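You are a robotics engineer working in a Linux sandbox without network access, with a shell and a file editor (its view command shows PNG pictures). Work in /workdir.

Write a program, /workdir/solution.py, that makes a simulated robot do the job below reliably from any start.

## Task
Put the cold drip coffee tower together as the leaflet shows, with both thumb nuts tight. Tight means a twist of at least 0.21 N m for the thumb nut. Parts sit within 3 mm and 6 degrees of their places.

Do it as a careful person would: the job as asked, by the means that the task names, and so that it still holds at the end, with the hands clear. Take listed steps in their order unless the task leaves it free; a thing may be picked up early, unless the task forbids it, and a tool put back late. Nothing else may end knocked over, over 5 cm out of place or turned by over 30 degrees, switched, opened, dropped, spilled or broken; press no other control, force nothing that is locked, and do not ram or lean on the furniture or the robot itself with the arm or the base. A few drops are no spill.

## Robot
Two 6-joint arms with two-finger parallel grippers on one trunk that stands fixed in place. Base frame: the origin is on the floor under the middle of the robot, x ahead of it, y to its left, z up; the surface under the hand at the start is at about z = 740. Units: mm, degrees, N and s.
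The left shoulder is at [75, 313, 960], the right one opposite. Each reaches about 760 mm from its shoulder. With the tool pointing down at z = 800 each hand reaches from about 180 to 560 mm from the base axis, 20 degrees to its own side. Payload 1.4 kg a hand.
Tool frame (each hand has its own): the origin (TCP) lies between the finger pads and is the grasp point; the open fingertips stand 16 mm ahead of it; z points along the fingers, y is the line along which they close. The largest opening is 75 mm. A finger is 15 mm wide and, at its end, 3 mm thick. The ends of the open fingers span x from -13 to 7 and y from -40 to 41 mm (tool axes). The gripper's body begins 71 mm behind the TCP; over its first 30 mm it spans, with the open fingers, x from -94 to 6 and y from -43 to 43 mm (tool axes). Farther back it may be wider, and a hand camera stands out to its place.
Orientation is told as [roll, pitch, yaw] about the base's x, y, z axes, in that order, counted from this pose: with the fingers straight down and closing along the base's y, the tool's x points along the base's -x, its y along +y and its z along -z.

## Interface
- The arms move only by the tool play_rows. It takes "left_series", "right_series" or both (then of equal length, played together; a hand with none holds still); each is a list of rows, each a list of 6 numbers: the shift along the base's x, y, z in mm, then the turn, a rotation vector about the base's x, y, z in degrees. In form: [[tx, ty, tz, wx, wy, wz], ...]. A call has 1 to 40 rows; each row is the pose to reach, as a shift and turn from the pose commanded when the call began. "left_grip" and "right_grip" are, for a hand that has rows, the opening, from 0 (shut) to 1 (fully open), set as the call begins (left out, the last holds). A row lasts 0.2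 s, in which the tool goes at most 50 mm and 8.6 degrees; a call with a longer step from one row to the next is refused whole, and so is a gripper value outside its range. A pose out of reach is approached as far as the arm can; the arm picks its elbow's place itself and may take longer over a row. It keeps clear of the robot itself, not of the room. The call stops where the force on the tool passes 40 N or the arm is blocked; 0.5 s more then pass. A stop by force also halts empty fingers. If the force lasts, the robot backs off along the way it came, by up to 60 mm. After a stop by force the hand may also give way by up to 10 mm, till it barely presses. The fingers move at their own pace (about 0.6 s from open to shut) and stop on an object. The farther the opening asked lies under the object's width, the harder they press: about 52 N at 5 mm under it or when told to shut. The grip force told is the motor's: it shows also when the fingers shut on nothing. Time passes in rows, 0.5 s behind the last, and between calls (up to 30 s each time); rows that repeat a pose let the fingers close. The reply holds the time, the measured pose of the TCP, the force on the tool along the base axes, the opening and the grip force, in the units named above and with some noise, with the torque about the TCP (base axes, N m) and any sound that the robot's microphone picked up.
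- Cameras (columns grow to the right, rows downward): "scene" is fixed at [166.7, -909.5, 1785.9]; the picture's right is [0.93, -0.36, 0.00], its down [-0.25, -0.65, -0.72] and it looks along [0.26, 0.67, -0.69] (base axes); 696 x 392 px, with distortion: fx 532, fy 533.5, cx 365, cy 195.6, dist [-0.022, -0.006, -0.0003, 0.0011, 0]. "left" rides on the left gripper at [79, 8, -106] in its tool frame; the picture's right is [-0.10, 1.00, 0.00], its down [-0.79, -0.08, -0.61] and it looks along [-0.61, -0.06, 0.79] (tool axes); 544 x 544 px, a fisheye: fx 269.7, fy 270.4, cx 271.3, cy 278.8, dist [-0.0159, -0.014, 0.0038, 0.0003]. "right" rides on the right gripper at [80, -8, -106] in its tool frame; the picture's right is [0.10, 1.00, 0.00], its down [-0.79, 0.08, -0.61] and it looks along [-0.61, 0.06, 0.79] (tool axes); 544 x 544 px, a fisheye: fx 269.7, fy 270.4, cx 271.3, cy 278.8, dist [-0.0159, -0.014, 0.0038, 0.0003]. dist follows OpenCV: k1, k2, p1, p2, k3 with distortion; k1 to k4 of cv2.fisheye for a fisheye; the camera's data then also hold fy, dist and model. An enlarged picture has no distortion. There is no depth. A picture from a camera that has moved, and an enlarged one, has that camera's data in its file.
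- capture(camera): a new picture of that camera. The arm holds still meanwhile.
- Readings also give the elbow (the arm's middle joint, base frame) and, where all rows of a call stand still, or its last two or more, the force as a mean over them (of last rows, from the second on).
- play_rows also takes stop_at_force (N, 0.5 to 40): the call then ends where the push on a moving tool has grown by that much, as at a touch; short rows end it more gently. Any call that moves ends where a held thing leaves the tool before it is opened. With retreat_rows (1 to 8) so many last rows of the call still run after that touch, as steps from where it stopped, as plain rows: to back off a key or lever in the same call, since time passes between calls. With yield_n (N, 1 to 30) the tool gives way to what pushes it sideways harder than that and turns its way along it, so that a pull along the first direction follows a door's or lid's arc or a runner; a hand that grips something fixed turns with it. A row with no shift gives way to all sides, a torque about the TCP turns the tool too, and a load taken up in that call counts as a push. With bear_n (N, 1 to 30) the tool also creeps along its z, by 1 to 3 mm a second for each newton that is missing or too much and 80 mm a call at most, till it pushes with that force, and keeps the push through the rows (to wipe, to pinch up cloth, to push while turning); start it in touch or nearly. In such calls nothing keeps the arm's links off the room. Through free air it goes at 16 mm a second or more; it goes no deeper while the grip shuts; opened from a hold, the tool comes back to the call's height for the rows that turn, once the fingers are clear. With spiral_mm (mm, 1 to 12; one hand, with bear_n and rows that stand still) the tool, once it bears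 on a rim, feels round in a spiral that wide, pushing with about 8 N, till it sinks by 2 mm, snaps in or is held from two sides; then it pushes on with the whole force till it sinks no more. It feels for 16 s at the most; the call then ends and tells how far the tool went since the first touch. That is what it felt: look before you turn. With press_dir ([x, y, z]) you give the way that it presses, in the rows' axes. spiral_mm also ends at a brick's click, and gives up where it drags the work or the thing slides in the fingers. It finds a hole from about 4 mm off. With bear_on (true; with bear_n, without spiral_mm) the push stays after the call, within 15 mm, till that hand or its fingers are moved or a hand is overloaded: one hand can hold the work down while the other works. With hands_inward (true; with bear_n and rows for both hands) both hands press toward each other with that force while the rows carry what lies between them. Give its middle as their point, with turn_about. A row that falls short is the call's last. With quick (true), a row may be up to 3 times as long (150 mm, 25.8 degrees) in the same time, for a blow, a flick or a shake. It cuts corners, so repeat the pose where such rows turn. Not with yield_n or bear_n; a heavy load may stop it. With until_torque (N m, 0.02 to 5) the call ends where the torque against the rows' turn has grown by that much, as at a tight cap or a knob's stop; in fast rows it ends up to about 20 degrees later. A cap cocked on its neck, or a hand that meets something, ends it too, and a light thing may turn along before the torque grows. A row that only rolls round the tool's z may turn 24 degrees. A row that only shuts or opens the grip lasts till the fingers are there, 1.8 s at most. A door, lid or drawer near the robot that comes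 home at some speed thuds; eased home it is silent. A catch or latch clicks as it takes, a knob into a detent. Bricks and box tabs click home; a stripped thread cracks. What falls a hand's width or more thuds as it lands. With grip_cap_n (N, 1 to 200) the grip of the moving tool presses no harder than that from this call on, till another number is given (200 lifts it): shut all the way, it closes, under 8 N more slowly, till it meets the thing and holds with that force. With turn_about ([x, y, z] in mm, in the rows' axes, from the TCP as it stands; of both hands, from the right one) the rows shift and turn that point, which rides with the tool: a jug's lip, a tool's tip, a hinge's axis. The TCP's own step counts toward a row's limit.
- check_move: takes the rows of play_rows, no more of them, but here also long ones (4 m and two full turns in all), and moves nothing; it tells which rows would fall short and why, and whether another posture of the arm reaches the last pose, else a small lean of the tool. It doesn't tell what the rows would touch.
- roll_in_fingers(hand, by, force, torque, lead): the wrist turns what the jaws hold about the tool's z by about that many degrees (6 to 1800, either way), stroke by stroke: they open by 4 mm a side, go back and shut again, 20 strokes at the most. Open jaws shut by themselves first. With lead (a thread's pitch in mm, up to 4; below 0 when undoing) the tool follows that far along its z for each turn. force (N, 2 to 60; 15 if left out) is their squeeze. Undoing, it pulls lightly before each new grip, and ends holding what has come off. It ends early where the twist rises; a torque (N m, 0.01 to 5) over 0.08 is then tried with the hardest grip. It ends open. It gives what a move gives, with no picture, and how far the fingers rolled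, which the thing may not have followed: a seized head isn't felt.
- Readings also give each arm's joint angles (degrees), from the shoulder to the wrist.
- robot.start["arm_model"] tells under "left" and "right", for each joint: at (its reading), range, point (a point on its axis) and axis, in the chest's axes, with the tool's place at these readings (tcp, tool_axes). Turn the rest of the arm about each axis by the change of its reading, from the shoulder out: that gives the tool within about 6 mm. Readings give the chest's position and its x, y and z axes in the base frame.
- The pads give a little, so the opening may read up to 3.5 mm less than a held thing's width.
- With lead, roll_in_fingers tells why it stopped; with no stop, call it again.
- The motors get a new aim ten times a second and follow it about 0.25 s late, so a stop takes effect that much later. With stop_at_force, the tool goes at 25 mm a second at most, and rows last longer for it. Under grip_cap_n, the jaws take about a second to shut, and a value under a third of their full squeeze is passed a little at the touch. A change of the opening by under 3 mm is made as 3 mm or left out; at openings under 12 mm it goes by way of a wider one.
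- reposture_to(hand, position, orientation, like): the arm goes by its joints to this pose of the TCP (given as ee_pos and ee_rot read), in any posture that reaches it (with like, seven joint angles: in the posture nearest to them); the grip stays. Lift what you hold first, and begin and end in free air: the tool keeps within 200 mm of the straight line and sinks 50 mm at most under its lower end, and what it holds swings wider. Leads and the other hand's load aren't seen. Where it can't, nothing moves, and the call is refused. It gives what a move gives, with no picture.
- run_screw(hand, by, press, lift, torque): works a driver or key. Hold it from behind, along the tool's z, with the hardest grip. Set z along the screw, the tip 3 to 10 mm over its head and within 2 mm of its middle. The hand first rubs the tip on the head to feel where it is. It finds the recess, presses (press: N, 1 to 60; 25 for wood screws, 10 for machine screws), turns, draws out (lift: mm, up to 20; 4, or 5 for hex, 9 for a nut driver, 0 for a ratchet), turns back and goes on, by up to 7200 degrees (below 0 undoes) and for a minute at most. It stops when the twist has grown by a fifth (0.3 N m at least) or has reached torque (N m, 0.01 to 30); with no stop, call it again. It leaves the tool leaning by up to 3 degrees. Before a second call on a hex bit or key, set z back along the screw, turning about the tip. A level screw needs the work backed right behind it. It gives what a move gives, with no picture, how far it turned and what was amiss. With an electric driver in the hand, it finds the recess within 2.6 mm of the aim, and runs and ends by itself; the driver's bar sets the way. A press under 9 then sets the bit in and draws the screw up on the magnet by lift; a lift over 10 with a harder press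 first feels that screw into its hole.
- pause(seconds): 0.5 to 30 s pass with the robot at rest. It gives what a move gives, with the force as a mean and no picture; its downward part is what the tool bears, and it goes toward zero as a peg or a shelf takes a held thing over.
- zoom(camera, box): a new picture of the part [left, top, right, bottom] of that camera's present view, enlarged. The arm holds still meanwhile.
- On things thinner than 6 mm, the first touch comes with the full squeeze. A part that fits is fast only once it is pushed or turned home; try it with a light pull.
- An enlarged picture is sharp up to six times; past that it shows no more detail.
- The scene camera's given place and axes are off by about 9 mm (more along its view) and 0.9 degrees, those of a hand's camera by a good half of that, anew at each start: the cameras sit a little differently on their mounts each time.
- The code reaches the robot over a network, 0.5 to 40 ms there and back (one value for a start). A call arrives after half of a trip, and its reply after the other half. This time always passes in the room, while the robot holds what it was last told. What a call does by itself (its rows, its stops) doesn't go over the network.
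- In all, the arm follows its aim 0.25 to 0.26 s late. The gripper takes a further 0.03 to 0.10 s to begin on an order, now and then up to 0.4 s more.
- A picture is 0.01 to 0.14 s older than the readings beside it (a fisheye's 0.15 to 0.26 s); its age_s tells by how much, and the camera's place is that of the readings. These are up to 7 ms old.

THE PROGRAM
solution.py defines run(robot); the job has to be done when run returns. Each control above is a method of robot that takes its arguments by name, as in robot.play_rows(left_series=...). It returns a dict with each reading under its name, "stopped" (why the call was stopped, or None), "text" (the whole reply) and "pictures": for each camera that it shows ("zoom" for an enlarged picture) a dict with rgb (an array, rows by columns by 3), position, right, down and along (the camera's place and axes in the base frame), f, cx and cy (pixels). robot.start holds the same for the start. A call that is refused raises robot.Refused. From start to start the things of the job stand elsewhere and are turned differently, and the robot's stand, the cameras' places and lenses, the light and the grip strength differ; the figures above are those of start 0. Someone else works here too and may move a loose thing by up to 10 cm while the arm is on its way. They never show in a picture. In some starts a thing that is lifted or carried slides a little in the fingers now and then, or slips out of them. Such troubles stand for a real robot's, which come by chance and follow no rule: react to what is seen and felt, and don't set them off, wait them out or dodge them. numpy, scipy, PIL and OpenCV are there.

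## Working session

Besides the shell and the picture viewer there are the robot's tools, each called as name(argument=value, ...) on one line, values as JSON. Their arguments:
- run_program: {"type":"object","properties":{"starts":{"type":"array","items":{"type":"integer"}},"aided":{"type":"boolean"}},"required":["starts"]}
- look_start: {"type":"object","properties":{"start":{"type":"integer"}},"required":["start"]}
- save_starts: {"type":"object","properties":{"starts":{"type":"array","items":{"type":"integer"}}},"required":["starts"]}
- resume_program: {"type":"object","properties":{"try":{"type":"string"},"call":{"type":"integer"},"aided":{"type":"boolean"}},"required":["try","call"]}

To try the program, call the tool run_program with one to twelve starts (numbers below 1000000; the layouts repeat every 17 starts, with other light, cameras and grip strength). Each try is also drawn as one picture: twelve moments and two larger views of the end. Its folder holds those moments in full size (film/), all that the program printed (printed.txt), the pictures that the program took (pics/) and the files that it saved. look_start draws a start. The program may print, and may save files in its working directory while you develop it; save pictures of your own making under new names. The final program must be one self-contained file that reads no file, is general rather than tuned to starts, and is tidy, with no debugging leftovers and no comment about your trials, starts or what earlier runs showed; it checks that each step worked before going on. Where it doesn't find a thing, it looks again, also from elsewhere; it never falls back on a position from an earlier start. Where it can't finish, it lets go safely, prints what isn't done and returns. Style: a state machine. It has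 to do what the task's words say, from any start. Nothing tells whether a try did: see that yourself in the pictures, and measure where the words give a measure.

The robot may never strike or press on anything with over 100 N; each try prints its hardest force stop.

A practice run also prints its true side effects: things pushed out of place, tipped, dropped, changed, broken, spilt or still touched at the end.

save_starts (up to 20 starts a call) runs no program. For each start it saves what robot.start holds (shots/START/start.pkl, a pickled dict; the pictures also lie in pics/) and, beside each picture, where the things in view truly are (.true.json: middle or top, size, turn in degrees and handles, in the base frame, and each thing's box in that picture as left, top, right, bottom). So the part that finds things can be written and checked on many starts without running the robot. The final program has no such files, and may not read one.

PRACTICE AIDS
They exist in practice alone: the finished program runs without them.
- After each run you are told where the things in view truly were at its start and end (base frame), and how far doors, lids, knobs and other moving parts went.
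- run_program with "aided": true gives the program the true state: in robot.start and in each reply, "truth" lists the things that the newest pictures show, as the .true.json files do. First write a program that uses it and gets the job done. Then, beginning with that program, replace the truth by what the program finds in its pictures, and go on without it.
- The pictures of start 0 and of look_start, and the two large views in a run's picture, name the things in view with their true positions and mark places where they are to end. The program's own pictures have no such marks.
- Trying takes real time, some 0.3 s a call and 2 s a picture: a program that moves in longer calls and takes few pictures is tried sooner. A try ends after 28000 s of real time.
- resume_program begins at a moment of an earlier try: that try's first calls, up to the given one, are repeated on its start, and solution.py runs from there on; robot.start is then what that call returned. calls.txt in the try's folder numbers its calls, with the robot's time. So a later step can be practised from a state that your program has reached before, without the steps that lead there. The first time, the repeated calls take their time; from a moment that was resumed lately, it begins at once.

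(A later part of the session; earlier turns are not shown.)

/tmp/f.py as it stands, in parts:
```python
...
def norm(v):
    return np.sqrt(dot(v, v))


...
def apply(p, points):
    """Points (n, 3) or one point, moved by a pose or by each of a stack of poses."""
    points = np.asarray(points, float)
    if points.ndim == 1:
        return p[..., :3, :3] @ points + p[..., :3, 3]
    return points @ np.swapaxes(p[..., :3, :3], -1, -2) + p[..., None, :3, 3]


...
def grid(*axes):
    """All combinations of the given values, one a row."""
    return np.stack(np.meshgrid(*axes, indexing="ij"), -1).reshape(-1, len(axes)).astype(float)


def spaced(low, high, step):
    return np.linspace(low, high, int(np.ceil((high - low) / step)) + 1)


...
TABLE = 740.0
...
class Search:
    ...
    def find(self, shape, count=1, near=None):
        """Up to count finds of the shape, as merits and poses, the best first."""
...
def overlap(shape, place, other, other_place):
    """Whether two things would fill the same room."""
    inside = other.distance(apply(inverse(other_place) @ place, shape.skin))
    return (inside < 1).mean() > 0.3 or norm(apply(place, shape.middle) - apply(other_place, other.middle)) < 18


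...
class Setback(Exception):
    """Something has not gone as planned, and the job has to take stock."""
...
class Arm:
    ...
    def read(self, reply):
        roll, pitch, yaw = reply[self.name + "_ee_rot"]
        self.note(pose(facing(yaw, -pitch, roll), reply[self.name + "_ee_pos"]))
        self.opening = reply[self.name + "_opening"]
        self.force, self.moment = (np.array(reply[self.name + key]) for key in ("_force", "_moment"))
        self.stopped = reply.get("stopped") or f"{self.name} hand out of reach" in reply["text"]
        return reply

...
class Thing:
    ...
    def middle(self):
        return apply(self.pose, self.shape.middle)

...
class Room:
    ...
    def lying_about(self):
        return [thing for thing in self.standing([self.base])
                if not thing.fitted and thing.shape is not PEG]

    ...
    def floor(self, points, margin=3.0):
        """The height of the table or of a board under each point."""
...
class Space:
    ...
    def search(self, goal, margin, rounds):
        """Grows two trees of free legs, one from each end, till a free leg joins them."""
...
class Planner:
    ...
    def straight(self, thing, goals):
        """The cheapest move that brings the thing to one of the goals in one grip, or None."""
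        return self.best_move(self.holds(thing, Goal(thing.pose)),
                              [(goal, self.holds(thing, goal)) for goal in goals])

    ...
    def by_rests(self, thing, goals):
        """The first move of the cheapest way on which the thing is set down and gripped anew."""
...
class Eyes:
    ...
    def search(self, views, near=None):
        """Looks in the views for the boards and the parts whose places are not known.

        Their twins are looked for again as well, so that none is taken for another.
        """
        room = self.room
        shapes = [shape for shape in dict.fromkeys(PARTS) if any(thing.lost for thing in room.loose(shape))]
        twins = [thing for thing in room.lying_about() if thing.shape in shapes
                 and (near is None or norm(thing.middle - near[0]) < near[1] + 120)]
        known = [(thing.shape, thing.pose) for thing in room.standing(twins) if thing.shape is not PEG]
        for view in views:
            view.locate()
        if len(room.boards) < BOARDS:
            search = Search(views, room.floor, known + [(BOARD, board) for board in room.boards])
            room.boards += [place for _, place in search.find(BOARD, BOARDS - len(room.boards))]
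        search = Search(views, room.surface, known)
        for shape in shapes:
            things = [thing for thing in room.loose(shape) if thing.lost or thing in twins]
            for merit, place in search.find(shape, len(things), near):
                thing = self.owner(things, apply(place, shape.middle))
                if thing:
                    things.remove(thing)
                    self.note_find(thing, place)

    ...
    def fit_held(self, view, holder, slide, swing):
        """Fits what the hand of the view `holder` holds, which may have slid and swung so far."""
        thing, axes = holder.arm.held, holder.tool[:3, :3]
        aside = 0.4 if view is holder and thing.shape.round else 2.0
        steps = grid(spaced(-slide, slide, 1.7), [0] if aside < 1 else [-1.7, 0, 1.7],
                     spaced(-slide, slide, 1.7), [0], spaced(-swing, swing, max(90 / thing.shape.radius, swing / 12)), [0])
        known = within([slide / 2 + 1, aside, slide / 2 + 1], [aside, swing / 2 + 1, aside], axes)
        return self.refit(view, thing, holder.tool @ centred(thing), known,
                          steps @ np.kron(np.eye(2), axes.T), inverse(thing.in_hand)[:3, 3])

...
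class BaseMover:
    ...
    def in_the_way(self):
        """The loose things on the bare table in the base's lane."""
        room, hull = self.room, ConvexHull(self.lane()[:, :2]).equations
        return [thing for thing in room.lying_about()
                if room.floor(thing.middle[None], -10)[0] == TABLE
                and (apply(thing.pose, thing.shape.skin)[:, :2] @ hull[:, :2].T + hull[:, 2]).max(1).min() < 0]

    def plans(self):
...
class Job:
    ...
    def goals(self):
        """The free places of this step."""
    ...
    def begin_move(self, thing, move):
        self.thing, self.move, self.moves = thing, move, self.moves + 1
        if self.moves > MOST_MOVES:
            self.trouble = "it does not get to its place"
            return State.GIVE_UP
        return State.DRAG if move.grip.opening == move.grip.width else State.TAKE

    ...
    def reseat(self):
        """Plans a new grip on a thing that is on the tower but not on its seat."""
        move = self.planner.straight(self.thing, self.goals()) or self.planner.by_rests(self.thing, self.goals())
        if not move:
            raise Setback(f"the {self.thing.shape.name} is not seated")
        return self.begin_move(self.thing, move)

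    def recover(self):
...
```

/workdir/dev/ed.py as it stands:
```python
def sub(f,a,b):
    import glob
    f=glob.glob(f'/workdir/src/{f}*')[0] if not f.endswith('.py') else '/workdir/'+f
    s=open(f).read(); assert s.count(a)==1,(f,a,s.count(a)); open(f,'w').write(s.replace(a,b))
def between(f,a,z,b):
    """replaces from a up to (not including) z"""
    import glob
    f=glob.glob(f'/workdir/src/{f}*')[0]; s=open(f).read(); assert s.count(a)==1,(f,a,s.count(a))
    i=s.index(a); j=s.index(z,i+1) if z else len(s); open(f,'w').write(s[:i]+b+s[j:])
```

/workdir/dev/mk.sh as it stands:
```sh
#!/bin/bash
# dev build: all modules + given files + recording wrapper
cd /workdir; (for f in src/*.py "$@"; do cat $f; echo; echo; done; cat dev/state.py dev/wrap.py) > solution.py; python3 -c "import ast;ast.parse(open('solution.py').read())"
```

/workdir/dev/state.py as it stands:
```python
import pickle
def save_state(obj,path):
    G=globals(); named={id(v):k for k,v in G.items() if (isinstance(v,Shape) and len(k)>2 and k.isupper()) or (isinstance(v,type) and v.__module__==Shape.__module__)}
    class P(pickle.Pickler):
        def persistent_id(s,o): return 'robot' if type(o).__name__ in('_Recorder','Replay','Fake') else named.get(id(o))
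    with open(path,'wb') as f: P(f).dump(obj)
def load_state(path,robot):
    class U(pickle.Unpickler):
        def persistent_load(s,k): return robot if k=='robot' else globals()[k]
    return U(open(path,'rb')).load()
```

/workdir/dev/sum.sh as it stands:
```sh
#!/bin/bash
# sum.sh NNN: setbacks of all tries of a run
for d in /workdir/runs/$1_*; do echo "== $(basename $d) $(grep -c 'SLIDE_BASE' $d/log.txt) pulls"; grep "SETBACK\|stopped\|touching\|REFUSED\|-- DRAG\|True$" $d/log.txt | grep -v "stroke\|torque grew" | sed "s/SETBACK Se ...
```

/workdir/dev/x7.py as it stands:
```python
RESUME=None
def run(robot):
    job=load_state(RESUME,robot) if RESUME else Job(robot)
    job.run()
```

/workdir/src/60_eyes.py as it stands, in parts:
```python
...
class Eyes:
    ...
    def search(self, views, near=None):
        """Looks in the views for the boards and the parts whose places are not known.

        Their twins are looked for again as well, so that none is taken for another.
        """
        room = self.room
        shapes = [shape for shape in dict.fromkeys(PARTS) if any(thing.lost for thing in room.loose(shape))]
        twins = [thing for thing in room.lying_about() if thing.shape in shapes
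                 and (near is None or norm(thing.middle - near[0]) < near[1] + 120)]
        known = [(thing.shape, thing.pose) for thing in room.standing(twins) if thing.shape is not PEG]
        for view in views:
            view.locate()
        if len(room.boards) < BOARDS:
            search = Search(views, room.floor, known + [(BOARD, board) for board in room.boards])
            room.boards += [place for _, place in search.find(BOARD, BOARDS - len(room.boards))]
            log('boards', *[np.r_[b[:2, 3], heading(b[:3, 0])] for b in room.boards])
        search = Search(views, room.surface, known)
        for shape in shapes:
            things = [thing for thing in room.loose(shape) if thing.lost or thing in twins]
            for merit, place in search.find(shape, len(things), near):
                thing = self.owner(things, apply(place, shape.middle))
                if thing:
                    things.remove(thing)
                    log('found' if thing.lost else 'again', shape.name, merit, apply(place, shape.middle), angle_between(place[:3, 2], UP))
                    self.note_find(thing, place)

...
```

```bash
cd /workdir && python3 - <<'E'
exec(open('/workdir/dev/ed.py').read())
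sub('60',"""        steps = grid(spaced(-slide, slide, 1.7), [0] if aside < 1 else [-1.7, 0, 1.7],
                     spaced(-slide, slide, 1.7), [0], spaced(-swing, swing, max(90 / thing.shape.radius, swing / 12)), [0])
""","""        slides = spaced(-slide, slide, 1.7)
        swings = spaced(-swing, swing, max(90 / thing.shape.radius, swing / 12))
        steps = grid(slides, [0] if aside < 1 else [-1.7, 0, 1.7], slides, [0], swings, [0])
""")
sub('60',"for merit, place in search.find(shape","for _, place in search.find(shape")
sub('60',"shape.name, merit, apply(place","shape.name, _, apply(place")
sub('35',"""    return (inside < 1).mean() > 0.3 or norm(apply(place, shape.middle) - apply(other_place, other.middle)) < 18
""","""    apart = norm(apply(place, shape.middle) - apply(other_place, other.middle))
    return (inside < 1).mean() > 0.3 or apart < 18
""")
sub('75',"""        return [thing for thing in room.lying_about()
                if room.floor(thing.middle[None], -10)[0] == TABLE
                and (apply(thing.pose, thing.shape.skin)[:, :2] @ hull[:, :2].T + hull[:, 2]).max(1).min() < 0]
""","""        return [thing for thing in room.lying_about() for skin in [apply(thing.pose, thing.shape.skin)]
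                if room.floor(thing.middle[None], -10)[0] == TABLE
                and (skin[:, :2] @ hull[:, :2].T + hull[:, 2]).max(1).min() < 0]
""")
sub('90',"""        move = self.planner.straight(self.thing, self.goals()) or self.planner.by_rests(self.thing, self.goals())
        if not move:
            raise Setback(f"the {self.thing.shape.name} is not seated")
        return self.begin_move(self.thing, move)
""","""        thing, goals = self.thing, self.goals()
        move = self.planner.straight(thing, goals) or self.planner.by_rests(thing, goals)
        if not move:
            raise Setback(f"the {thing.shape.name} is not seated")
        return self.begin_move(thing, move)
""")
sub('40',"""        self.force, self.moment = (np.array(reply[self.name + key]) for key in ("_force", "_moment"))
""","""        self.moment = np.array(reply[self.name + "_moment"])
        self.force = np.array(reply[self.name + "_force"])  # dev
""")
E
python3 dev/final.py /tmp/f.py; cat dev/final.py; cat src/80_nuts.py
```

```text
undefined set()
never used set() set() set() set()
2996 lines; 0 over 110
# final.py [out]: the self-contained program without the development lines
import ast,glob,sys,re
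src='\n\n'.join(open(f).read().rstrip('\n')+'\n' for f in sorted(glob.glob('/workdir/src/*.py')))
lines=src.split('\n'); drop=set()
for n in ast.walk(ast.parse(src)):
    if isinstance(n,ast.Expr) and isinstance(n.value,ast.Call) and getattr(n.value.func,'id','') in('log','checkpoint'):
        drop|=set(range(n.lineno-1,n.end_lineno))
drop|={i for i,l in enumerate(lines) if l.endswith('# dev')}
out='\n'.join(l for i,l in enumerate(lines) if i not in drop)
tree=ast.parse(out)
for f in ast.walk(tree):
    if isinstance(f,ast.FunctionDef):
        st={n.id for n in ast.walk(f) if isinstance(n,ast.Name) and isinstance(n.ctx,ast.Store)}
        ld={n.id for n in ast.walk(f) if isinstance(n,ast.Name) and isinstance(n.ctx,ast.Load)}
        if st-ld-{'_'}: print('unused in',f.name,st-ld-{'_'})
        ar={a.arg for a in f.args.args}-ld-{'self'}
        if ar: print('unused argument in',f.name,ar)
import builtins
loads={n.id for n in ast.walk(tree) if isinstance(n,ast.Name) and isinstance(n.ctx,ast.Load)}
attrs={n.attr for n in ast.walk(tree) if isinstance(n,ast.Attribute) and isinstance(n.ctx,ast.Load)}
defs={n.id for n in ast.walk(tree) if isinstance(n,ast.Name) and isinstance(n.ctx,ast.Store)}|{n.name for n in ast.walk(tree) if isinstance(n,(ast.FunctionDef,ast.ClassDef,ast.ExceptHandler))}|{n.arg for n in ast.walk(tree) if isinstance(n,ast.arg)}|{(a.asname or a.name) for n in ast.walk(tree) if isinstance(n,(ast.Import,ast.ImportFrom)) for a in n.names}
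print('undefined',loads-defs-set(dir(builtins)))
states={a.lower() for a in attrs}
print('never used',{n.name for n in ast.walk(tree) if isinstance(n,(ast.FunctionDef,ast.ClassDef))}-loads-attrs-states-{'__init__','run'},
      {t.id for n in tree.body if isinstance(n,ast.Assign) for t in ast.walk(n) if isinstance(t,ast.Name) and isinstance(t.ctx,ast.Store)}-loads,
      {(a.asname or a.name) for n in tree.body if isinstance(n,(ast.Import,ast.ImportFrom)) for a in n.names}-loads,
      {n.attr for n in ast.walk(tree) if isinstance(n,ast.Attribute) and isinstance(n.ctx,ast.Store)}-attrs)
print(len(out.split('\n')),'lines;',sum(len(l)>110 for l in out.split('\n')),'over 110')
open(sys.argv[1] if len(sys.argv)>1 else '/workdir/solution.py','w').write(out)
# ----------------------------------------------------------------------------------------------
# Screwing on the thumb nuts. The hand leans so far that its wrist stands over the rod.
# ----------------------------------------------------------------------------------------------

NUT_OPENING = 44.0
TIGHT = 0.31  # N m to turn a nut up to, beyond what the arm reads while it turns empty


def about_rod(seat, angles):
    """The turns about the upright line through the seat."""
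    return shift(seat) @ spin(angles) @ shift(-seat)


def some_of(stroke):
    return list(stroke[::len(stroke) // 4 + 1]) + list(stroke[-1:])


class NutTurner:
    def __init__(self, room, hands):
        self.room, self.hands = room, hands
        self.alarm = 0.1

    @staticmethod
    def stroke_from(arm, tool, seat):
        """The poses of the longest clockwise stroke that the joints allow, this one among them."""
        tools = about_rod(seat, np.arange(180, -180, -3)) @ tool
        joints = arm.solve(np.stack([tools, raised(tools, 25)]))
        good = (joint_room(joints) > [[4], [2]]).all(0) & (np.abs(joints[0, :, 5]) < 80)
        middle = np.where(good, np.abs(joints[0, :, 5]), np.inf).argmin()
        tools, good = (np.roll(a, len(good) // 2 - middle, 0) for a in (tools, good))
        runs = np.cumsum(~good)
        return tools[good & (runs == runs[len(good) // 2])]

    def start(self, arm, place):
        """Sets the held nut on the rod and turns it in. Tells whether it withstands a light pull."""
        hands, carry = self.hands, arm.lag
        self.alarm, hands.eyes.pushed = 0.1, 1.0
        tools = self.stroke_from(arm, hands.tool_for(arm, raised(place, -2)), place[:3, 3])
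        if len(tools) < 12:
            raise Setback("the thumb nut has turned too far in the fingers")
        for height in (11, 8, 4, -2):
            arm.slide(hands.tool_for(arm, raised(place, height)), 0.2,
                      lag=np.r_[arm.lag[:2], carry[2], arm.lag[3:]])
            log('  nut down', height, hands.height_over(arm, place), arm.lag - carry, arm.force)
        tools = tools[norm(difference(tools, arm.tool)).argmin():]
        for part in np.array_split(tools, min(4, len(tools))):
            arm.follow(arm.solve(part), 0.4, lag=carry)
            log('first', len(tools) * 3, hands.height_over(arm, place), arm.lag - carry, arm.force, arm.moment * 100)
            if abs(arm.lag[5] - carry[5]) > 4:
                break
        before = arm.tool
        arm.slide(before, 0.2, lag=carry + pushing(-12))
        risen = difference(arm.tool, before)[2]
        log('pulled', risen, arm.force)
        if risen < 4:
            arm.slide(before, 0.2, lag=pushing(0))
            hands.forget_held(arm)
            arm.grip(NUT_OPENING)
        return risen < 4

    def stroke(self, arm, seat):
        """The poses of a stroke with the fingers around the nut."""
        strokes = [self.stroke_from(arm, drawn_back(pose(facing(0, pitch), seat + UP * 11.5), 10), seat)
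                   for pitch in (15, 25, 35, 45)]
        return max(strokes, key=lambda stroke: min(len(stroke), 40))

    @staticmethod
    def turn_open(arm, tools, at, **options):
        now = norm(difference(tools, arm.tool)).argmin()
        arm.follow(arm.solve(tools[np.linspace(now, at, abs(now - at) + 1).astype(int)]), **options)

    def grip_anew(self, arm, tools, at, force):
        """Turns the open hand to a pose of the stroke and shuts it there."""
        self.turn_open(arm, tools, at, lag=pushing(0))
        arm.settle(tools[at], 1.2, 2)
        arm.grip(0, grip_cap_n=force)
        log('  gripped', arm.opening, difference(arm.tool, tools[at]), arm.moment * 100)
        if abs(arm.opening - 27) > 4:
            raise Setback("the fingers have missed the thumb nut")

    @staticmethod
    def let_go(arm):
        arm.slide(arm.tool, 0.3, lag=pushing(0))
        arm.grip(NUT_OPENING)

    def run_down(self, arm, seat):
        """Gives the nut one stroke. Tells whether it ran free to the end."""
        tools = self.stroke(arm, seat)
        self.grip_anew(arm, tools, 0, 14)
        free = arm.follow(arm.solve(tools), 0.6, until_torque=self.alarm)
        log('stroke', free, 3 * norm(difference(tools, arm.tool)).argmin(), arm.lag, arm.moment * 100)
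        self.let_go(arm)
        return free

    def tighten(self, arm, seat):
        """Turns the nut on in small steps. Tells whether it has become tight."""
        tools, idle, twists = self.stroke(arm, seat), [], []
        start = max(len(tools) // 2 - 6, 0)
        self.turn_open(arm, tools, start, lag=pushing(0))
        for _ in range(12):
            idle.append(self.turn_a_little(arm))
        self.grip_anew(arm, tools, start, 200)
        while len(twists) < 45 and not (len(twists) > 2 and np.mean(twists[-3:]) > TIGHT):
            twists.append(self.turn_a_little(arm) - np.median(idle[3:]))
        log('tightened', (np.array(idle) * 100).round().astype(int), (np.array(twists) * 100).round().astype(int), arm.lag)
        self.let_go(arm)
        self.hands.eyes.pushed = 3.0
        return np.mean(twists[-3:]) > TIGHT - 0.05

    @staticmethod
    def turn_a_little(arm):
        """Gives the twist that the arm reads then, its own friction included."""
        arm.play(np.array([nudged(arm.aim, [0, 0, 0, 0, 0, -1.2], [0, 0, 10])] * 2))
        return arm.moment[2]
```

```bash
cd /workdir && bash dev/mk.sh dev/x7.py && wc -l solution.py && df -h /workdir | tail -1 && du -sh runs
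```

```text
3092 solution.py
/dev/vda        252G   15G   67G  19% /
12G	runs
```

run_program(starts=[81,52,53,57,60,61])

```text
start 81: the program ran to its end; ended at 1651 s after 1739 calls; force stops 0; side effects: none; picture: runs/046_start81/film.png
truly, at the start (base frame, mm): dripper base middle [470.0, -62.0, 853.0], turned 83.0 degrees; pillar sleeve middle [397.0, 264.0, 791.0], turned -81.0 degrees; pillar sleeve middle [420.0, -370.0, 791.0], turned -90.0 degrees; dripper shelf middle [601.0, 226.0, 754.0], turned -79.0 degrees; pillar sleeve middle [408.0, 195.0, 791.0], turned -81.0 degrees; pillar sleeve middle [420.0, -300.0, 791.0], turned -90.0 degrees; dripper shelf middle [507.0, 211.0, 754.0], turned -82.0 degrees; small carafe middle [510.0, -235.0, 781.0], turned -90.0 degrees; filter cup middle [601.0, -392.0, 776.0], turned 25.0 degrees; coffee sieve middle [560.0, -300.0, 772.0], turned -90.0 degrees; dripper tank middle [620.0, -88.0, 768.0], turned 152.0 degrees; knobbed lid middle [518.0, -402.0, 763.0], turned 101.0 degrees; thumb nut middle [453.0, 126.0, 756.0], turned 144.0 degrees; thumb nut middle [493.0, -295.0, 756.0], turned -34.0 degrees; dripper cup board middle [520.0, -300.0, 753.0], turned -90.0 degrees; dripper frame board middle [507.0, 211.0, 753.0], turned -81.0 degrees
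truly, at the end (base frame, mm): dripper base middle [332.0, -6.0, 856.0], turned 80.0 degrees; pillar sleeve middle [344.0, 63.0, 908.0], turned -112.0 degrees; pillar sleeve middle [319.0, -75.0, 805.0], turned -32.0 degrees; dripper shelf middle [331.0, -9.0, 954.0], turned -100.0 degrees; pillar sleeve middle [345.0, 67.0, 810.0], turned -179.0 degrees; pillar sleeve middle [319.0, -78.0, 903.0], turned -53.0 degrees; dripper shelf middle [332.0, -6.0, 857.0], turned -100.0 degrees; small carafe middle [333.0, -4.0, 798.0], turned -112.0 degrees; filter cup middle [332.0, -7.0, 869.0], turned 24.0 degrees; coffee sieve middle [332.0, -8.0, 891.0], turned -47.0 degrees; dripper tank middle [331.0, -10.0, 979.0], turned 69.0 degrees; knobbed lid middle [331.0, -11.0, 1028.0], turned 171.0 degrees; thumb nut middle [344.0, 61.0, 971.0], turned -103.0 degrees; thumb nut middle [319.0, -81.0, 966.0], turned 161.0 degrees; dripper cup board middle [520.0, -300.0, 753.0], turned -90.0 degrees; dripper frame board middle [507.0, 212.0, 753.0], turned -80.0 degrees

start 52: the program ran to its end; ended at 1609 s after 1592 calls; force stops 0; side effects: none; picture: runs/046_start52/film.png
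truly, at the start (base frame, mm): dripper base middle [477.0, 40.0, 853.0], turned -44.0 degrees; pillar sleeve middle [470.0, 350.0, 791.0], turned -90.0 degrees; pillar sleeve middle [449.0, -272.0, 791.0], turned -94.0 degrees; dripper shelf middle [707.0, 300.0, 754.0], turned 84.0 degrees; pillar sleeve middle [470.0, 280.0, 791.0], turned -90.0 degrees; pillar sleeve middle [454.0, -202.0, 791.0], turned -94.0 degrees; dripper shelf middle [574.0, 310.0, 754.0], turned -113.0 degrees; small carafe middle [518.0, -188.0, 781.0], turned -162.0 degrees; filter cup middle [667.0, -235.0, 776.0], turned 94.0 degrees; coffee sieve middle [620.0, -321.0, 772.0], turned 103.0 degrees; dripper tank middle [627.0, -136.0, 789.0], turned 4.0 degrees; knobbed lid middle [537.0, -309.0, 763.0], turned 101.0 degrees; thumb nut middle [425.0, 281.0, 750.0], turned -115.0 degrees; thumb nut middle [432.0, -138.0, 756.0], turned -94.0 degrees; dripper frame board middle [570.0, 280.0, 753.0], turned -90.0 degrees; tea towel middle [152.0, -800.0, 880.0], its own corners [[-63.0, -642.0, 880.0], [-66.0, -942.0, 881.0], [357.0, -951.0, 880.0], [359.0, -651.0, 880.0]], 100% lying open
truly, at the end (base frame, mm): dripper base middle [317.0, 0.0, 853.0], turned -91.0 degrees; pillar sleeve middle [318.0, 72.0, 903.0], turned -147.0 degrees; pillar sleeve middle [316.0, -72.0, 903.0], turned -72.0 degrees; dripper shelf middle [317.0, -1.0, 952.0], turned 89.0 degrees; pillar sleeve middle [318.0, 71.0, 805.0], turned 164.0 degrees; pillar sleeve middle [316.0, -72.0, 805.0], turned -4.0 degrees; dripper shelf middle [317.0, -1.0, 854.0], turned -91.0 degrees; small carafe middle [317.0, 0.0, 795.0], turned -168.0 degrees; filter cup middle [318.0, 0.0, 866.0], turned 100.0 degrees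; coffee sieve middle [318.0, 1.0, 888.0], turned 142.0 degrees; dripper tank middle [317.0, 0.0, 977.0], turned 39.0 degrees; knobbed lid middle [318.0, 0.0, 1025.0], turned 155.0 degrees; thumb nut middle [318.0, 72.0, 966.0], turned -27.0 degrees; thumb nut middle [316.0, -72.0, 966.0], turned -20.0 degrees; dripper frame board middle [570.0, 279.0, 753.0], turned -90.0 degrees; dripper cup board middle [554.0, -210.0, 753.0], turned -94.0 degrees

start 53: the program ran to its end; ended at 1837 s after 1642 calls; force stops 0; side effects: none; picture: runs/046_start53/film.png
truly, at the start (base frame, mm): dripper base middle [476.0, -4.0, 853.0], turned 2.0 degrees; pillar sleeve middle [447.0, 330.0, 791.0], turned -86.0 degrees; pillar sleeve middle [468.0, -272.0, 791.0], turned -91.0 degrees; dripper shelf middle [664.0, 305.0, 754.0], turned -66.0 degrees; pillar sleeve middle [453.0, 260.0, 791.0], turned -86.0 degrees; pillar sleeve middle [470.0, -202.0, 791.0], turned -91.0 degrees; dripper shelf middle [537.0, 166.0, 754.0], turned 88.0 degrees; small carafe middle [531.0, -115.0, 781.0], turned -10.0 degrees; filter cup middle [746.0, -234.0, 766.0], turned -76.0 degrees; coffee sieve middle [429.0, -327.0, 769.0], turned -176.0 degrees; dripper tank middle [697.0, -131.0, 789.0], turned 62.0 degrees; knobbed lid middle [572.0, -225.0, 763.0], turned -99.0 degrees; thumb nut middle [516.0, 401.0, 748.0], turned 78.0 degrees; thumb nut middle [445.0, -151.0, 756.0], turned 7.0 degrees; dripper frame board middle [552.0, 267.0, 753.0], turned -86.0 degrees; tea towel middle [152.0, -800.0, 880.0], its own corners [[-63.0, -642.0, 880.0], [-66.0, -942.0, 881.0], [357.0, -951.0, 880.0], [360.0, -651.0, 880.0]], 100% lying open
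truly, at the end (base frame, mm): dripper base middle [312.0, -3.0, 853.0], turned -89.0 degrees; pillar sleeve middle [314.0, -75.0, 903.0], turned -143.0 degrees; pillar sleeve middle [312.0, 69.0, 805.0], turned -14.0 degrees; dripper shelf middle [313.0, -3.0, 952.0], turned -89.0 degrees; pillar sleeve middle [312.0, 69.0, 903.0], turned -116.0 degrees; pillar sleeve middle [314.0, -75.0, 805.0], turned -31.0 degrees; dripper shelf middle [313.0, -3.0, 854.0], turned 91.0 degrees; small carafe middle [313.0, -2.0, 795.0], turned -19.0 degrees; filter cup middle [313.0, -3.0, 866.0], turned -41.0 degrees; coffee sieve middle [312.0, -4.0, 888.0], turned -105.0 degrees; dripper tank middle [312.0, -2.0, 977.0], turned 102.0 degrees; knobbed lid middle [312.0, -1.0, 1025.0], turned -59.0 degrees; thumb nut middle [311.0, 69.0, 966.0], turned 120.0 degrees; thumb nut middle [314.0, -75.0, 966.0], turned 154.0 degrees; dripper frame board middle [552.0, 268.0, 753.0], turned -86.0 degrees; dripper cup board middle [570.0, -205.0, 753.0], turned -91.0 degrees

start 57: the program ran to its end; ended at 1686 s after 1668 calls; force stops 0; side effects: none; picture: runs/046_start57/film.png
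truly, at the start (base frame, mm): dripper base middle [502.0, 39.0, 853.0], turned -77.0 degrees; pillar sleeve middle [496.0, 354.0, 791.0], turned -86.0 degrees; pillar sleeve middle [471.0, -277.0, 791.0], turned -89.0 degrees; dripper shelf middle [695.0, 296.0, 754.0], turned -84.0 degrees; pillar sleeve middle [501.0, 284.0, 791.0], turned -86.0 degrees; pillar sleeve middle [470.0, -207.0, 791.0], turned -89.0 degrees; dripper shelf middle [596.0, 343.0, 754.0], turned 77.0 degrees; small carafe middle [526.0, -140.0, 781.0], turned -127.0 degrees; filter cup middle [659.0, -233.0, 776.0], turned 145.0 degrees; coffee sieve middle [559.0, -329.0, 769.0], turned -74.0 degrees; dripper tank middle [701.0, -99.0, 789.0], turned 158.0 degrees; knobbed lid middle [535.0, -247.0, 763.0], turned 5.0 degrees; thumb nut middle [453.0, 316.0, 751.0], turned 33.0 degrees; thumb nut middle [454.0, -166.0, 756.0], turned 100.0 degrees; tea towel middle [152.0, -800.0, 880.0], its own corners [[-63.0, -642.0, 880.0], [-66.0, -942.0, 881.0], [357.0, -951.0, 880.0], [359.0, -651.0, 880.0]], 100% lying open; dripper cup board middle [570.0, -206.0, 753.0], turned -89.0 degrees
truly, at the end (base frame, mm): dripper base middle [324.0, 4.0, 853.0], turned -94.0 degrees; pillar sleeve middle [329.0, 76.0, 903.0], turned -135.0 degrees; pillar sleeve middle [319.0, -68.0, 903.0], turned -60.0 degrees; dripper shelf middle [324.0, 4.0, 952.0], turned -94.0 degrees; pillar sleeve middle [329.0, 75.0, 805.0], turned -171.0 degrees; pillar sleeve middle [319.0, -68.0, 805.0], turned 7.0 degrees; dripper shelf middle [325.0, 4.0, 854.0], turned 86.0 degrees; small carafe middle [324.0, 5.0, 795.0], turned -136.0 degrees; filter cup middle [326.0, 3.0, 866.0], turned 149.0 degrees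; coffee sieve middle [325.0, 4.0, 888.0], turned -28.0 degrees; dripper tank middle [325.0, 5.0, 977.0], turned -175.0 degrees; knobbed lid middle [325.0, 6.0, 1025.0], turned 46.0 degrees; thumb nut middle [329.0, 76.0, 966.0], turned 142.0 degrees; thumb nut middle [320.0, -68.0, 966.0], turned -110.0 degrees; dripper frame board middle [600.0, 291.0, 753.0], turned -87.0 degrees; dripper cup board middle [570.0, -206.0, 753.0], turned -89.0 degrees

start 60: the program ran to its end; ended at 1684 s after 1697 calls; force stops 0; side effects: none; picture: runs/046_start60/film.png
truly, at the start (base frame, mm): dripper base middle [488.0, -11.0, 853.0], turned -165.0 degrees; pillar sleeve middle [477.0, 265.0, 791.0], turned -87.0 degrees; pillar sleeve middle [478.0, -333.0, 791.0], turned -87.0 degrees; dripper shelf middle [685.0, 177.0, 754.0], turned 73.0 degrees; pillar sleeve middle [480.0, 195.0, 791.0], turned -87.0 degrees; pillar sleeve middle [475.0, -263.0, 791.0], turned -87.0 degrees; dripper shelf middle [580.0, 200.0, 754.0], turned -88.0 degrees; small carafe middle [521.0, -178.0, 781.0], turned 77.0 degrees; filter cup middle [682.0, -327.0, 776.0], turned 15.0 degrees; coffee sieve middle [568.0, -259.0, 772.0], turned 10.0 degrees; dripper tank middle [689.0, -227.0, 789.0], turned 44.0 degrees; knobbed lid middle [560.0, -346.0, 763.0], turned -77.0 degrees; thumb nut middle [433.0, 223.0, 751.0], turned -75.0 degrees; thumb nut middle [448.0, -144.0, 750.0], turned 85.0 degrees; dripper frame board middle [580.0, 200.0, 753.0], turned -87.0 degrees; dripper cup board middle [575.0, -259.0, 753.0], turned -87.0 degrees
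truly, at the end (base frame, mm): dripper base middle [332.0, -8.0, 853.0], turned -91.0 degrees; pillar sleeve middle [334.0, 64.0, 903.0], turned -104.0 degrees; pillar sleeve middle [331.0, -80.0, 903.0], turned -39.0 degrees; dripper shelf middle [332.0, -8.0, 952.0], turned 89.0 degrees; pillar sleeve middle [333.0, 64.0, 805.0], turned 179.0 degrees; pillar sleeve middle [331.0, -80.0, 805.0], turned 13.0 degrees; dripper shelf middle [333.0, -8.0, 854.0], turned -91.0 degrees; small carafe middle [332.0, -9.0, 795.0], turned 71.0 degrees; filter cup middle [333.0, -7.0, 866.0], turned 21.0 degrees; coffee sieve middle [334.0, -7.0, 888.0], turned 52.0 degrees; dripper tank middle [333.0, -7.0, 977.0], turned 86.0 degrees; knobbed lid middle [333.0, -7.0, 1025.0], turned -20.0 degrees; thumb nut middle [333.0, 64.0, 966.0], turned 54.0 degrees; thumb nut middle [331.0, -80.0, 966.0], turned 166.0 degrees; dripper cup board middle [575.0, -261.0, 753.0], turned -87.0 degrees; dripper frame board middle [580.0, 200.0, 753.0], turned -87.0 degrees

start 61: the program ran to its end; ended at 1845 s after 1832 calls; force stops 0; side effects: none; picture: runs/046_start61/film.png
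truly, at the start (base frame, mm): dripper base middle [472.0, -251.0, 853.0], turned 12.0 degrees; pillar sleeve middle [431.0, 70.0, 791.0], turned -91.0 degrees; pillar sleeve middle [430.0, -585.0, 791.0], turned -78.0 degrees; dripper shelf middle [657.0, 90.0, 754.0], turned -132.0 degrees; pillar sleeve middle [430.0, 0.0, 791.0], turned -91.0 degrees; pillar sleeve middle [416.0, -517.0, 791.0], turned -78.0 degrees; dripper shelf middle [530.0, -2.0, 754.0], turned -92.0 degrees; small carafe middle [497.0, -372.0, 778.0], turned -154.0 degrees; filter cup middle [624.0, -579.0, 776.0], turned 119.0 degrees; coffee sieve middle [398.0, -390.0, 768.0], turned 65.0 degrees; dripper tank middle [626.0, -456.0, 789.0], turned -121.0 degrees; knobbed lid middle [529.0, -611.0, 763.0], turned -7.0 degrees; thumb nut middle [372.0, -50.0, 748.0], turned 52.0 degrees; thumb nut middle [477.0, -495.0, 756.0], turned -25.0 degrees; dripper cup board middle [514.0, -497.0, 753.0], turned -78.0 degrees
truly, at the end (base frame, mm): dripper base middle [345.0, -162.0, 853.0], turned -2.0 degrees; pillar sleeve middle [273.0, -159.0, 805.0], turned -108.0 degrees; pillar sleeve middle [273.0, -159.0, 903.0], turned 6.0 degrees; dripper shelf middle [345.0, -162.0, 952.0], turned 178.0 degrees; pillar sleeve middle [417.0, -164.0, 805.0], turned -43.0 degrees; pillar sleeve middle [417.0, -164.0, 903.0], turned -21.0 degrees; dripper shelf middle [346.0, -161.0, 854.0], turned -2.0 degrees; small carafe middle [346.0, -161.0, 795.0], turned -65.0 degrees; filter cup middle [346.0, -161.0, 866.0], turned -134.0 degrees; coffee sieve middle [347.0, -161.0, 888.0], turned 103.0 degrees; dripper tank middle [346.0, -161.0, 977.0], turned -76.0 degrees; knobbed lid middle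 [347.0, -160.0, 1025.0], turned 62.0 degrees; thumb nut middle [273.0, -159.0, 966.0], turned 157.0 degrees; thumb nut middle [417.0, -164.0, 966.0], turned 166.0 degrees; dripper cup board middle [514.0, -497.0, 753.0], turned -78.0 degrees
```

```bash
cd /workdir; bash dev/sum.sh 046; grep -c "got clear" runs/046_*/log.txt; grep -n "pull\|boards\|base" runs/046_start81/log.txt | head -40
```

```text
== 046_start52 2 pulls
[118 30s] move thumb nut 16.02 [434.9 -132.2 757.1] 2.92 to [328. -270. 740.] 0.0 True
[872 648s] -- DRAG
== 046_start53 2 pulls
[118 33s] move shelf 16.1 [535.6 173.5 754.] 0.17 to [343. 522. 740.] 0.0 True
[553 477s] 'no grip on the filter cup is free') 
[574 492s] move lid 15.84 [578.7 -216.8 762.7] 0.12 to [388. -429. 740.] 0.0 True
[597 538s] move filter cup 33.76 [756.1 -224.1 767.8] 69.77 to [307. -287. 756.9] 70.0 True
== 046_start57 2 pulls
[844 608s] -- DRAG
[1001 757s] 'the thumb nut has not caught the thread') 
[1221 1124s] move thumb nut 22.11 [453.7 318. 752.9] 44.73 to [340. 270. 740.] 0.0 True
== 046_start60 2 pulls
[117 28s] move thumb nut 16.53 [438. -139.3 751.2] 11.83 to [340. -270. 740.] 0.0 True
[1302 1162s] move thumb nut 22.13 [419.7 227.3 752.8] 43.92 to [337. 270. 740.] 0.0 True
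== 046_start61 2 pulls
[215 129s] move thumb nut 16.19 [374.7 -45.6 749.5] 0.61 to [478. 207. 740.] 0.0 True
[220 149s] 'the thumb nut is not where it was') 
[243 159s] move thumb nut 16.1 [315.9 -84.3 755.] 0.75 to [295. -369. 740.] 0.0 True
[995 774s] -- DRAG
== 046_start81 2 pulls
[1038 735s] 'the thumb nut has not caught the thread') 
[1522 1496s] move tank 27.55 [623.5 -72.2 768.2] 90.24 to [485.5 -57. 768.] 90.0 True
runs/046_start52/log.txt:12
runs/046_start53/log.txt:17
runs/046_start57/log.txt:15
runs/046_start60/log.txt:12
runs/046_start61/log.txt:17
runs/046_start81/log.txt:14
3:[18 7s] search base left 0.7
4:[21 7s] base left 0.67 0.82 [460.3 -59.   83.8] [-0.  0. -0. -0. -0. -0.]
5:[58 16s] search base left 0.66
6:[61 16s] base left 0.7 0.88 [455.2 -61.9  83.1] [ 0.5 -0.4 -0.4  0.1  0.1  0. ]
8:[74 20s] search base right 0.7
9:[77 20s] base right 0.7 0.89 [468.3 -55.1  84.3] [ 0.1  0.   0.  -0.   0.   0. ]
10:[114 30s] search base right 0.67
11:[117 30s] base right 0.69 1.0 [470.2 -53.1  84.6] [ 0.   0.4 -0.4 -0.1 -0.1  0.1]
12:[117 30s] boards [ 524.7 -291.2   91.2] [498.6 222.1 100.5]
28:[117 30s] pull left -1 [470.2 -53.1  84.6] [374.  -63.   27.3]
31:[128 81s] pulled [13.3  1.3  4.1 -1.3 -0.6  2.7] [ 2.2 -1.7 -0.3]
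32:[129 83s] pulled [ 1.3  0.8  4.6 -1.4 -0.4  2.8] [ 2.8 -1.4 -0.4] 7.6
35:[141 98s] search base left 0.67
36:[144 98s] base left 0.72 1.0 [379.2 -59.9  26.9] [ 0.8  1.5  1.  -0.4  0.4 -0. ]
37:[149 105s] search base right 0.7
38:[152 105s] base right 0.71 1.0 [375.9 -58.6  26.8] [ 0.6 -0.3  0.4  0.2  0.2 -0. ]
41:[154 109s] pull left 1 [375.9 -58.6  26.8] [319.5   0.   89.6]
44:[165 125s] pulled [19.7  2.2  3.   0.7 -3.4  3.3] [ 2.8  1.  -0.4]
45:[166 127s] pulled [ 4.5  4.1  3.   0.9 -3.5  4.5] [5.  3.6 0.9] 8.0
48:[178 143s] search base left 0.66
49:[181 143s] base left 0.71 1.0 [322.6   6.7  84.1] [-3.5 -0.8  1.9  0.5 -1.   0. ]
50:[186 150s] search base right 0.63
51:[189 150s] base right 0.69 1.0 [322.9   6.6  84. ] [-3.7 -3.6  3.3  1.2 -1.3 -0.1]
60:[207 173s] base left 0.6 0.63 [322.    7.4  84. ] [ 0.  -0.6  0.6  0.1  0.  -0.1]
62:[217 173s] base right 0.68 0.7 [322.4   8.7  84.1] [-1.  -1.5  0.5  0.5 -0.4  0.1]
66:[228 180s] base left 0.61 0.49 [322.5   8.4  84. ] [ 0.1 -1.3  0.1  0.1 -0.  -0.1]
68:[232 180s] base right 0.7 0.65 [323.    8.3  84.1] [-0.1 -0.4  0.7  0.1 -0.3  0. ]
72:[240 182s] base left 0.61 0.49 [323.    8.1  84.1] [ 0.1 -1.   0.   0.  -0.  -0.1]
74:[244 182s] base right 0.7 0.67 [323.2   8.1  84.1] [-0.5 -0.2  0.6  0.1 -0.2  0.1]
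86:[258 192s] base left 0.59 0.46 [323.6   7.5  84. ] [ 0.9 -0.8  0.1  0.3  0.3  0.1]
88:[262 192s] base right 0.67 0.73 [323.6   7.3  84.2] [-0.  -0.9  0.4  0.3  0.1  0.2]
102:[285 223s] base left 0.75 0.74 [322.9   7.8  84.4] [-1.5  0.   0.7  0.1 -0.5  0.3]
104:[289 223s] base right 0.66 0.42 [323.6   5.9  83.7] [-1.2 -1.9  1.9 -1.6 -0.4  0.1]
108:[299 228s] base left 0.75 0.73 [322.5   8.5  84.3] [-0.8 -0.3 -0.3  0.1 -0.3  0.2]
110:[303 228s] base right 0.71 0.3 [321.8   8.3  84.1] [-0.3  2.5  0.2 -0.4 -0.1 -0.2]
114:[310 230s] base left 0.75 0.7 [321.3   8.2  84.2] [-0.6 -0.2 -0.2  0.1 -0.2  0.2]
116:[314 230s] base right 0.69 0.3 [320.8   8.5  84.1] [ 0.1  3.   0.3  0.2 -0.  -0.2]
135:[336 259s] base left 0.72 0.67 [321.4   7.8  84.1] [ 1.1 -1.3 -0.1  0.4  0.3  0. ]
137:[346 259s] base right 0.47 0.65 [319.9 -10.6  88.6] [-2.7 -4.2  1.   1.6 -1.  -0.1]
149:[374 289s] base right 0.71 0.74 [324.7  -0.9  83.6] [-0.7 -1.2  0.   0.4 -0.3  0. ]
```

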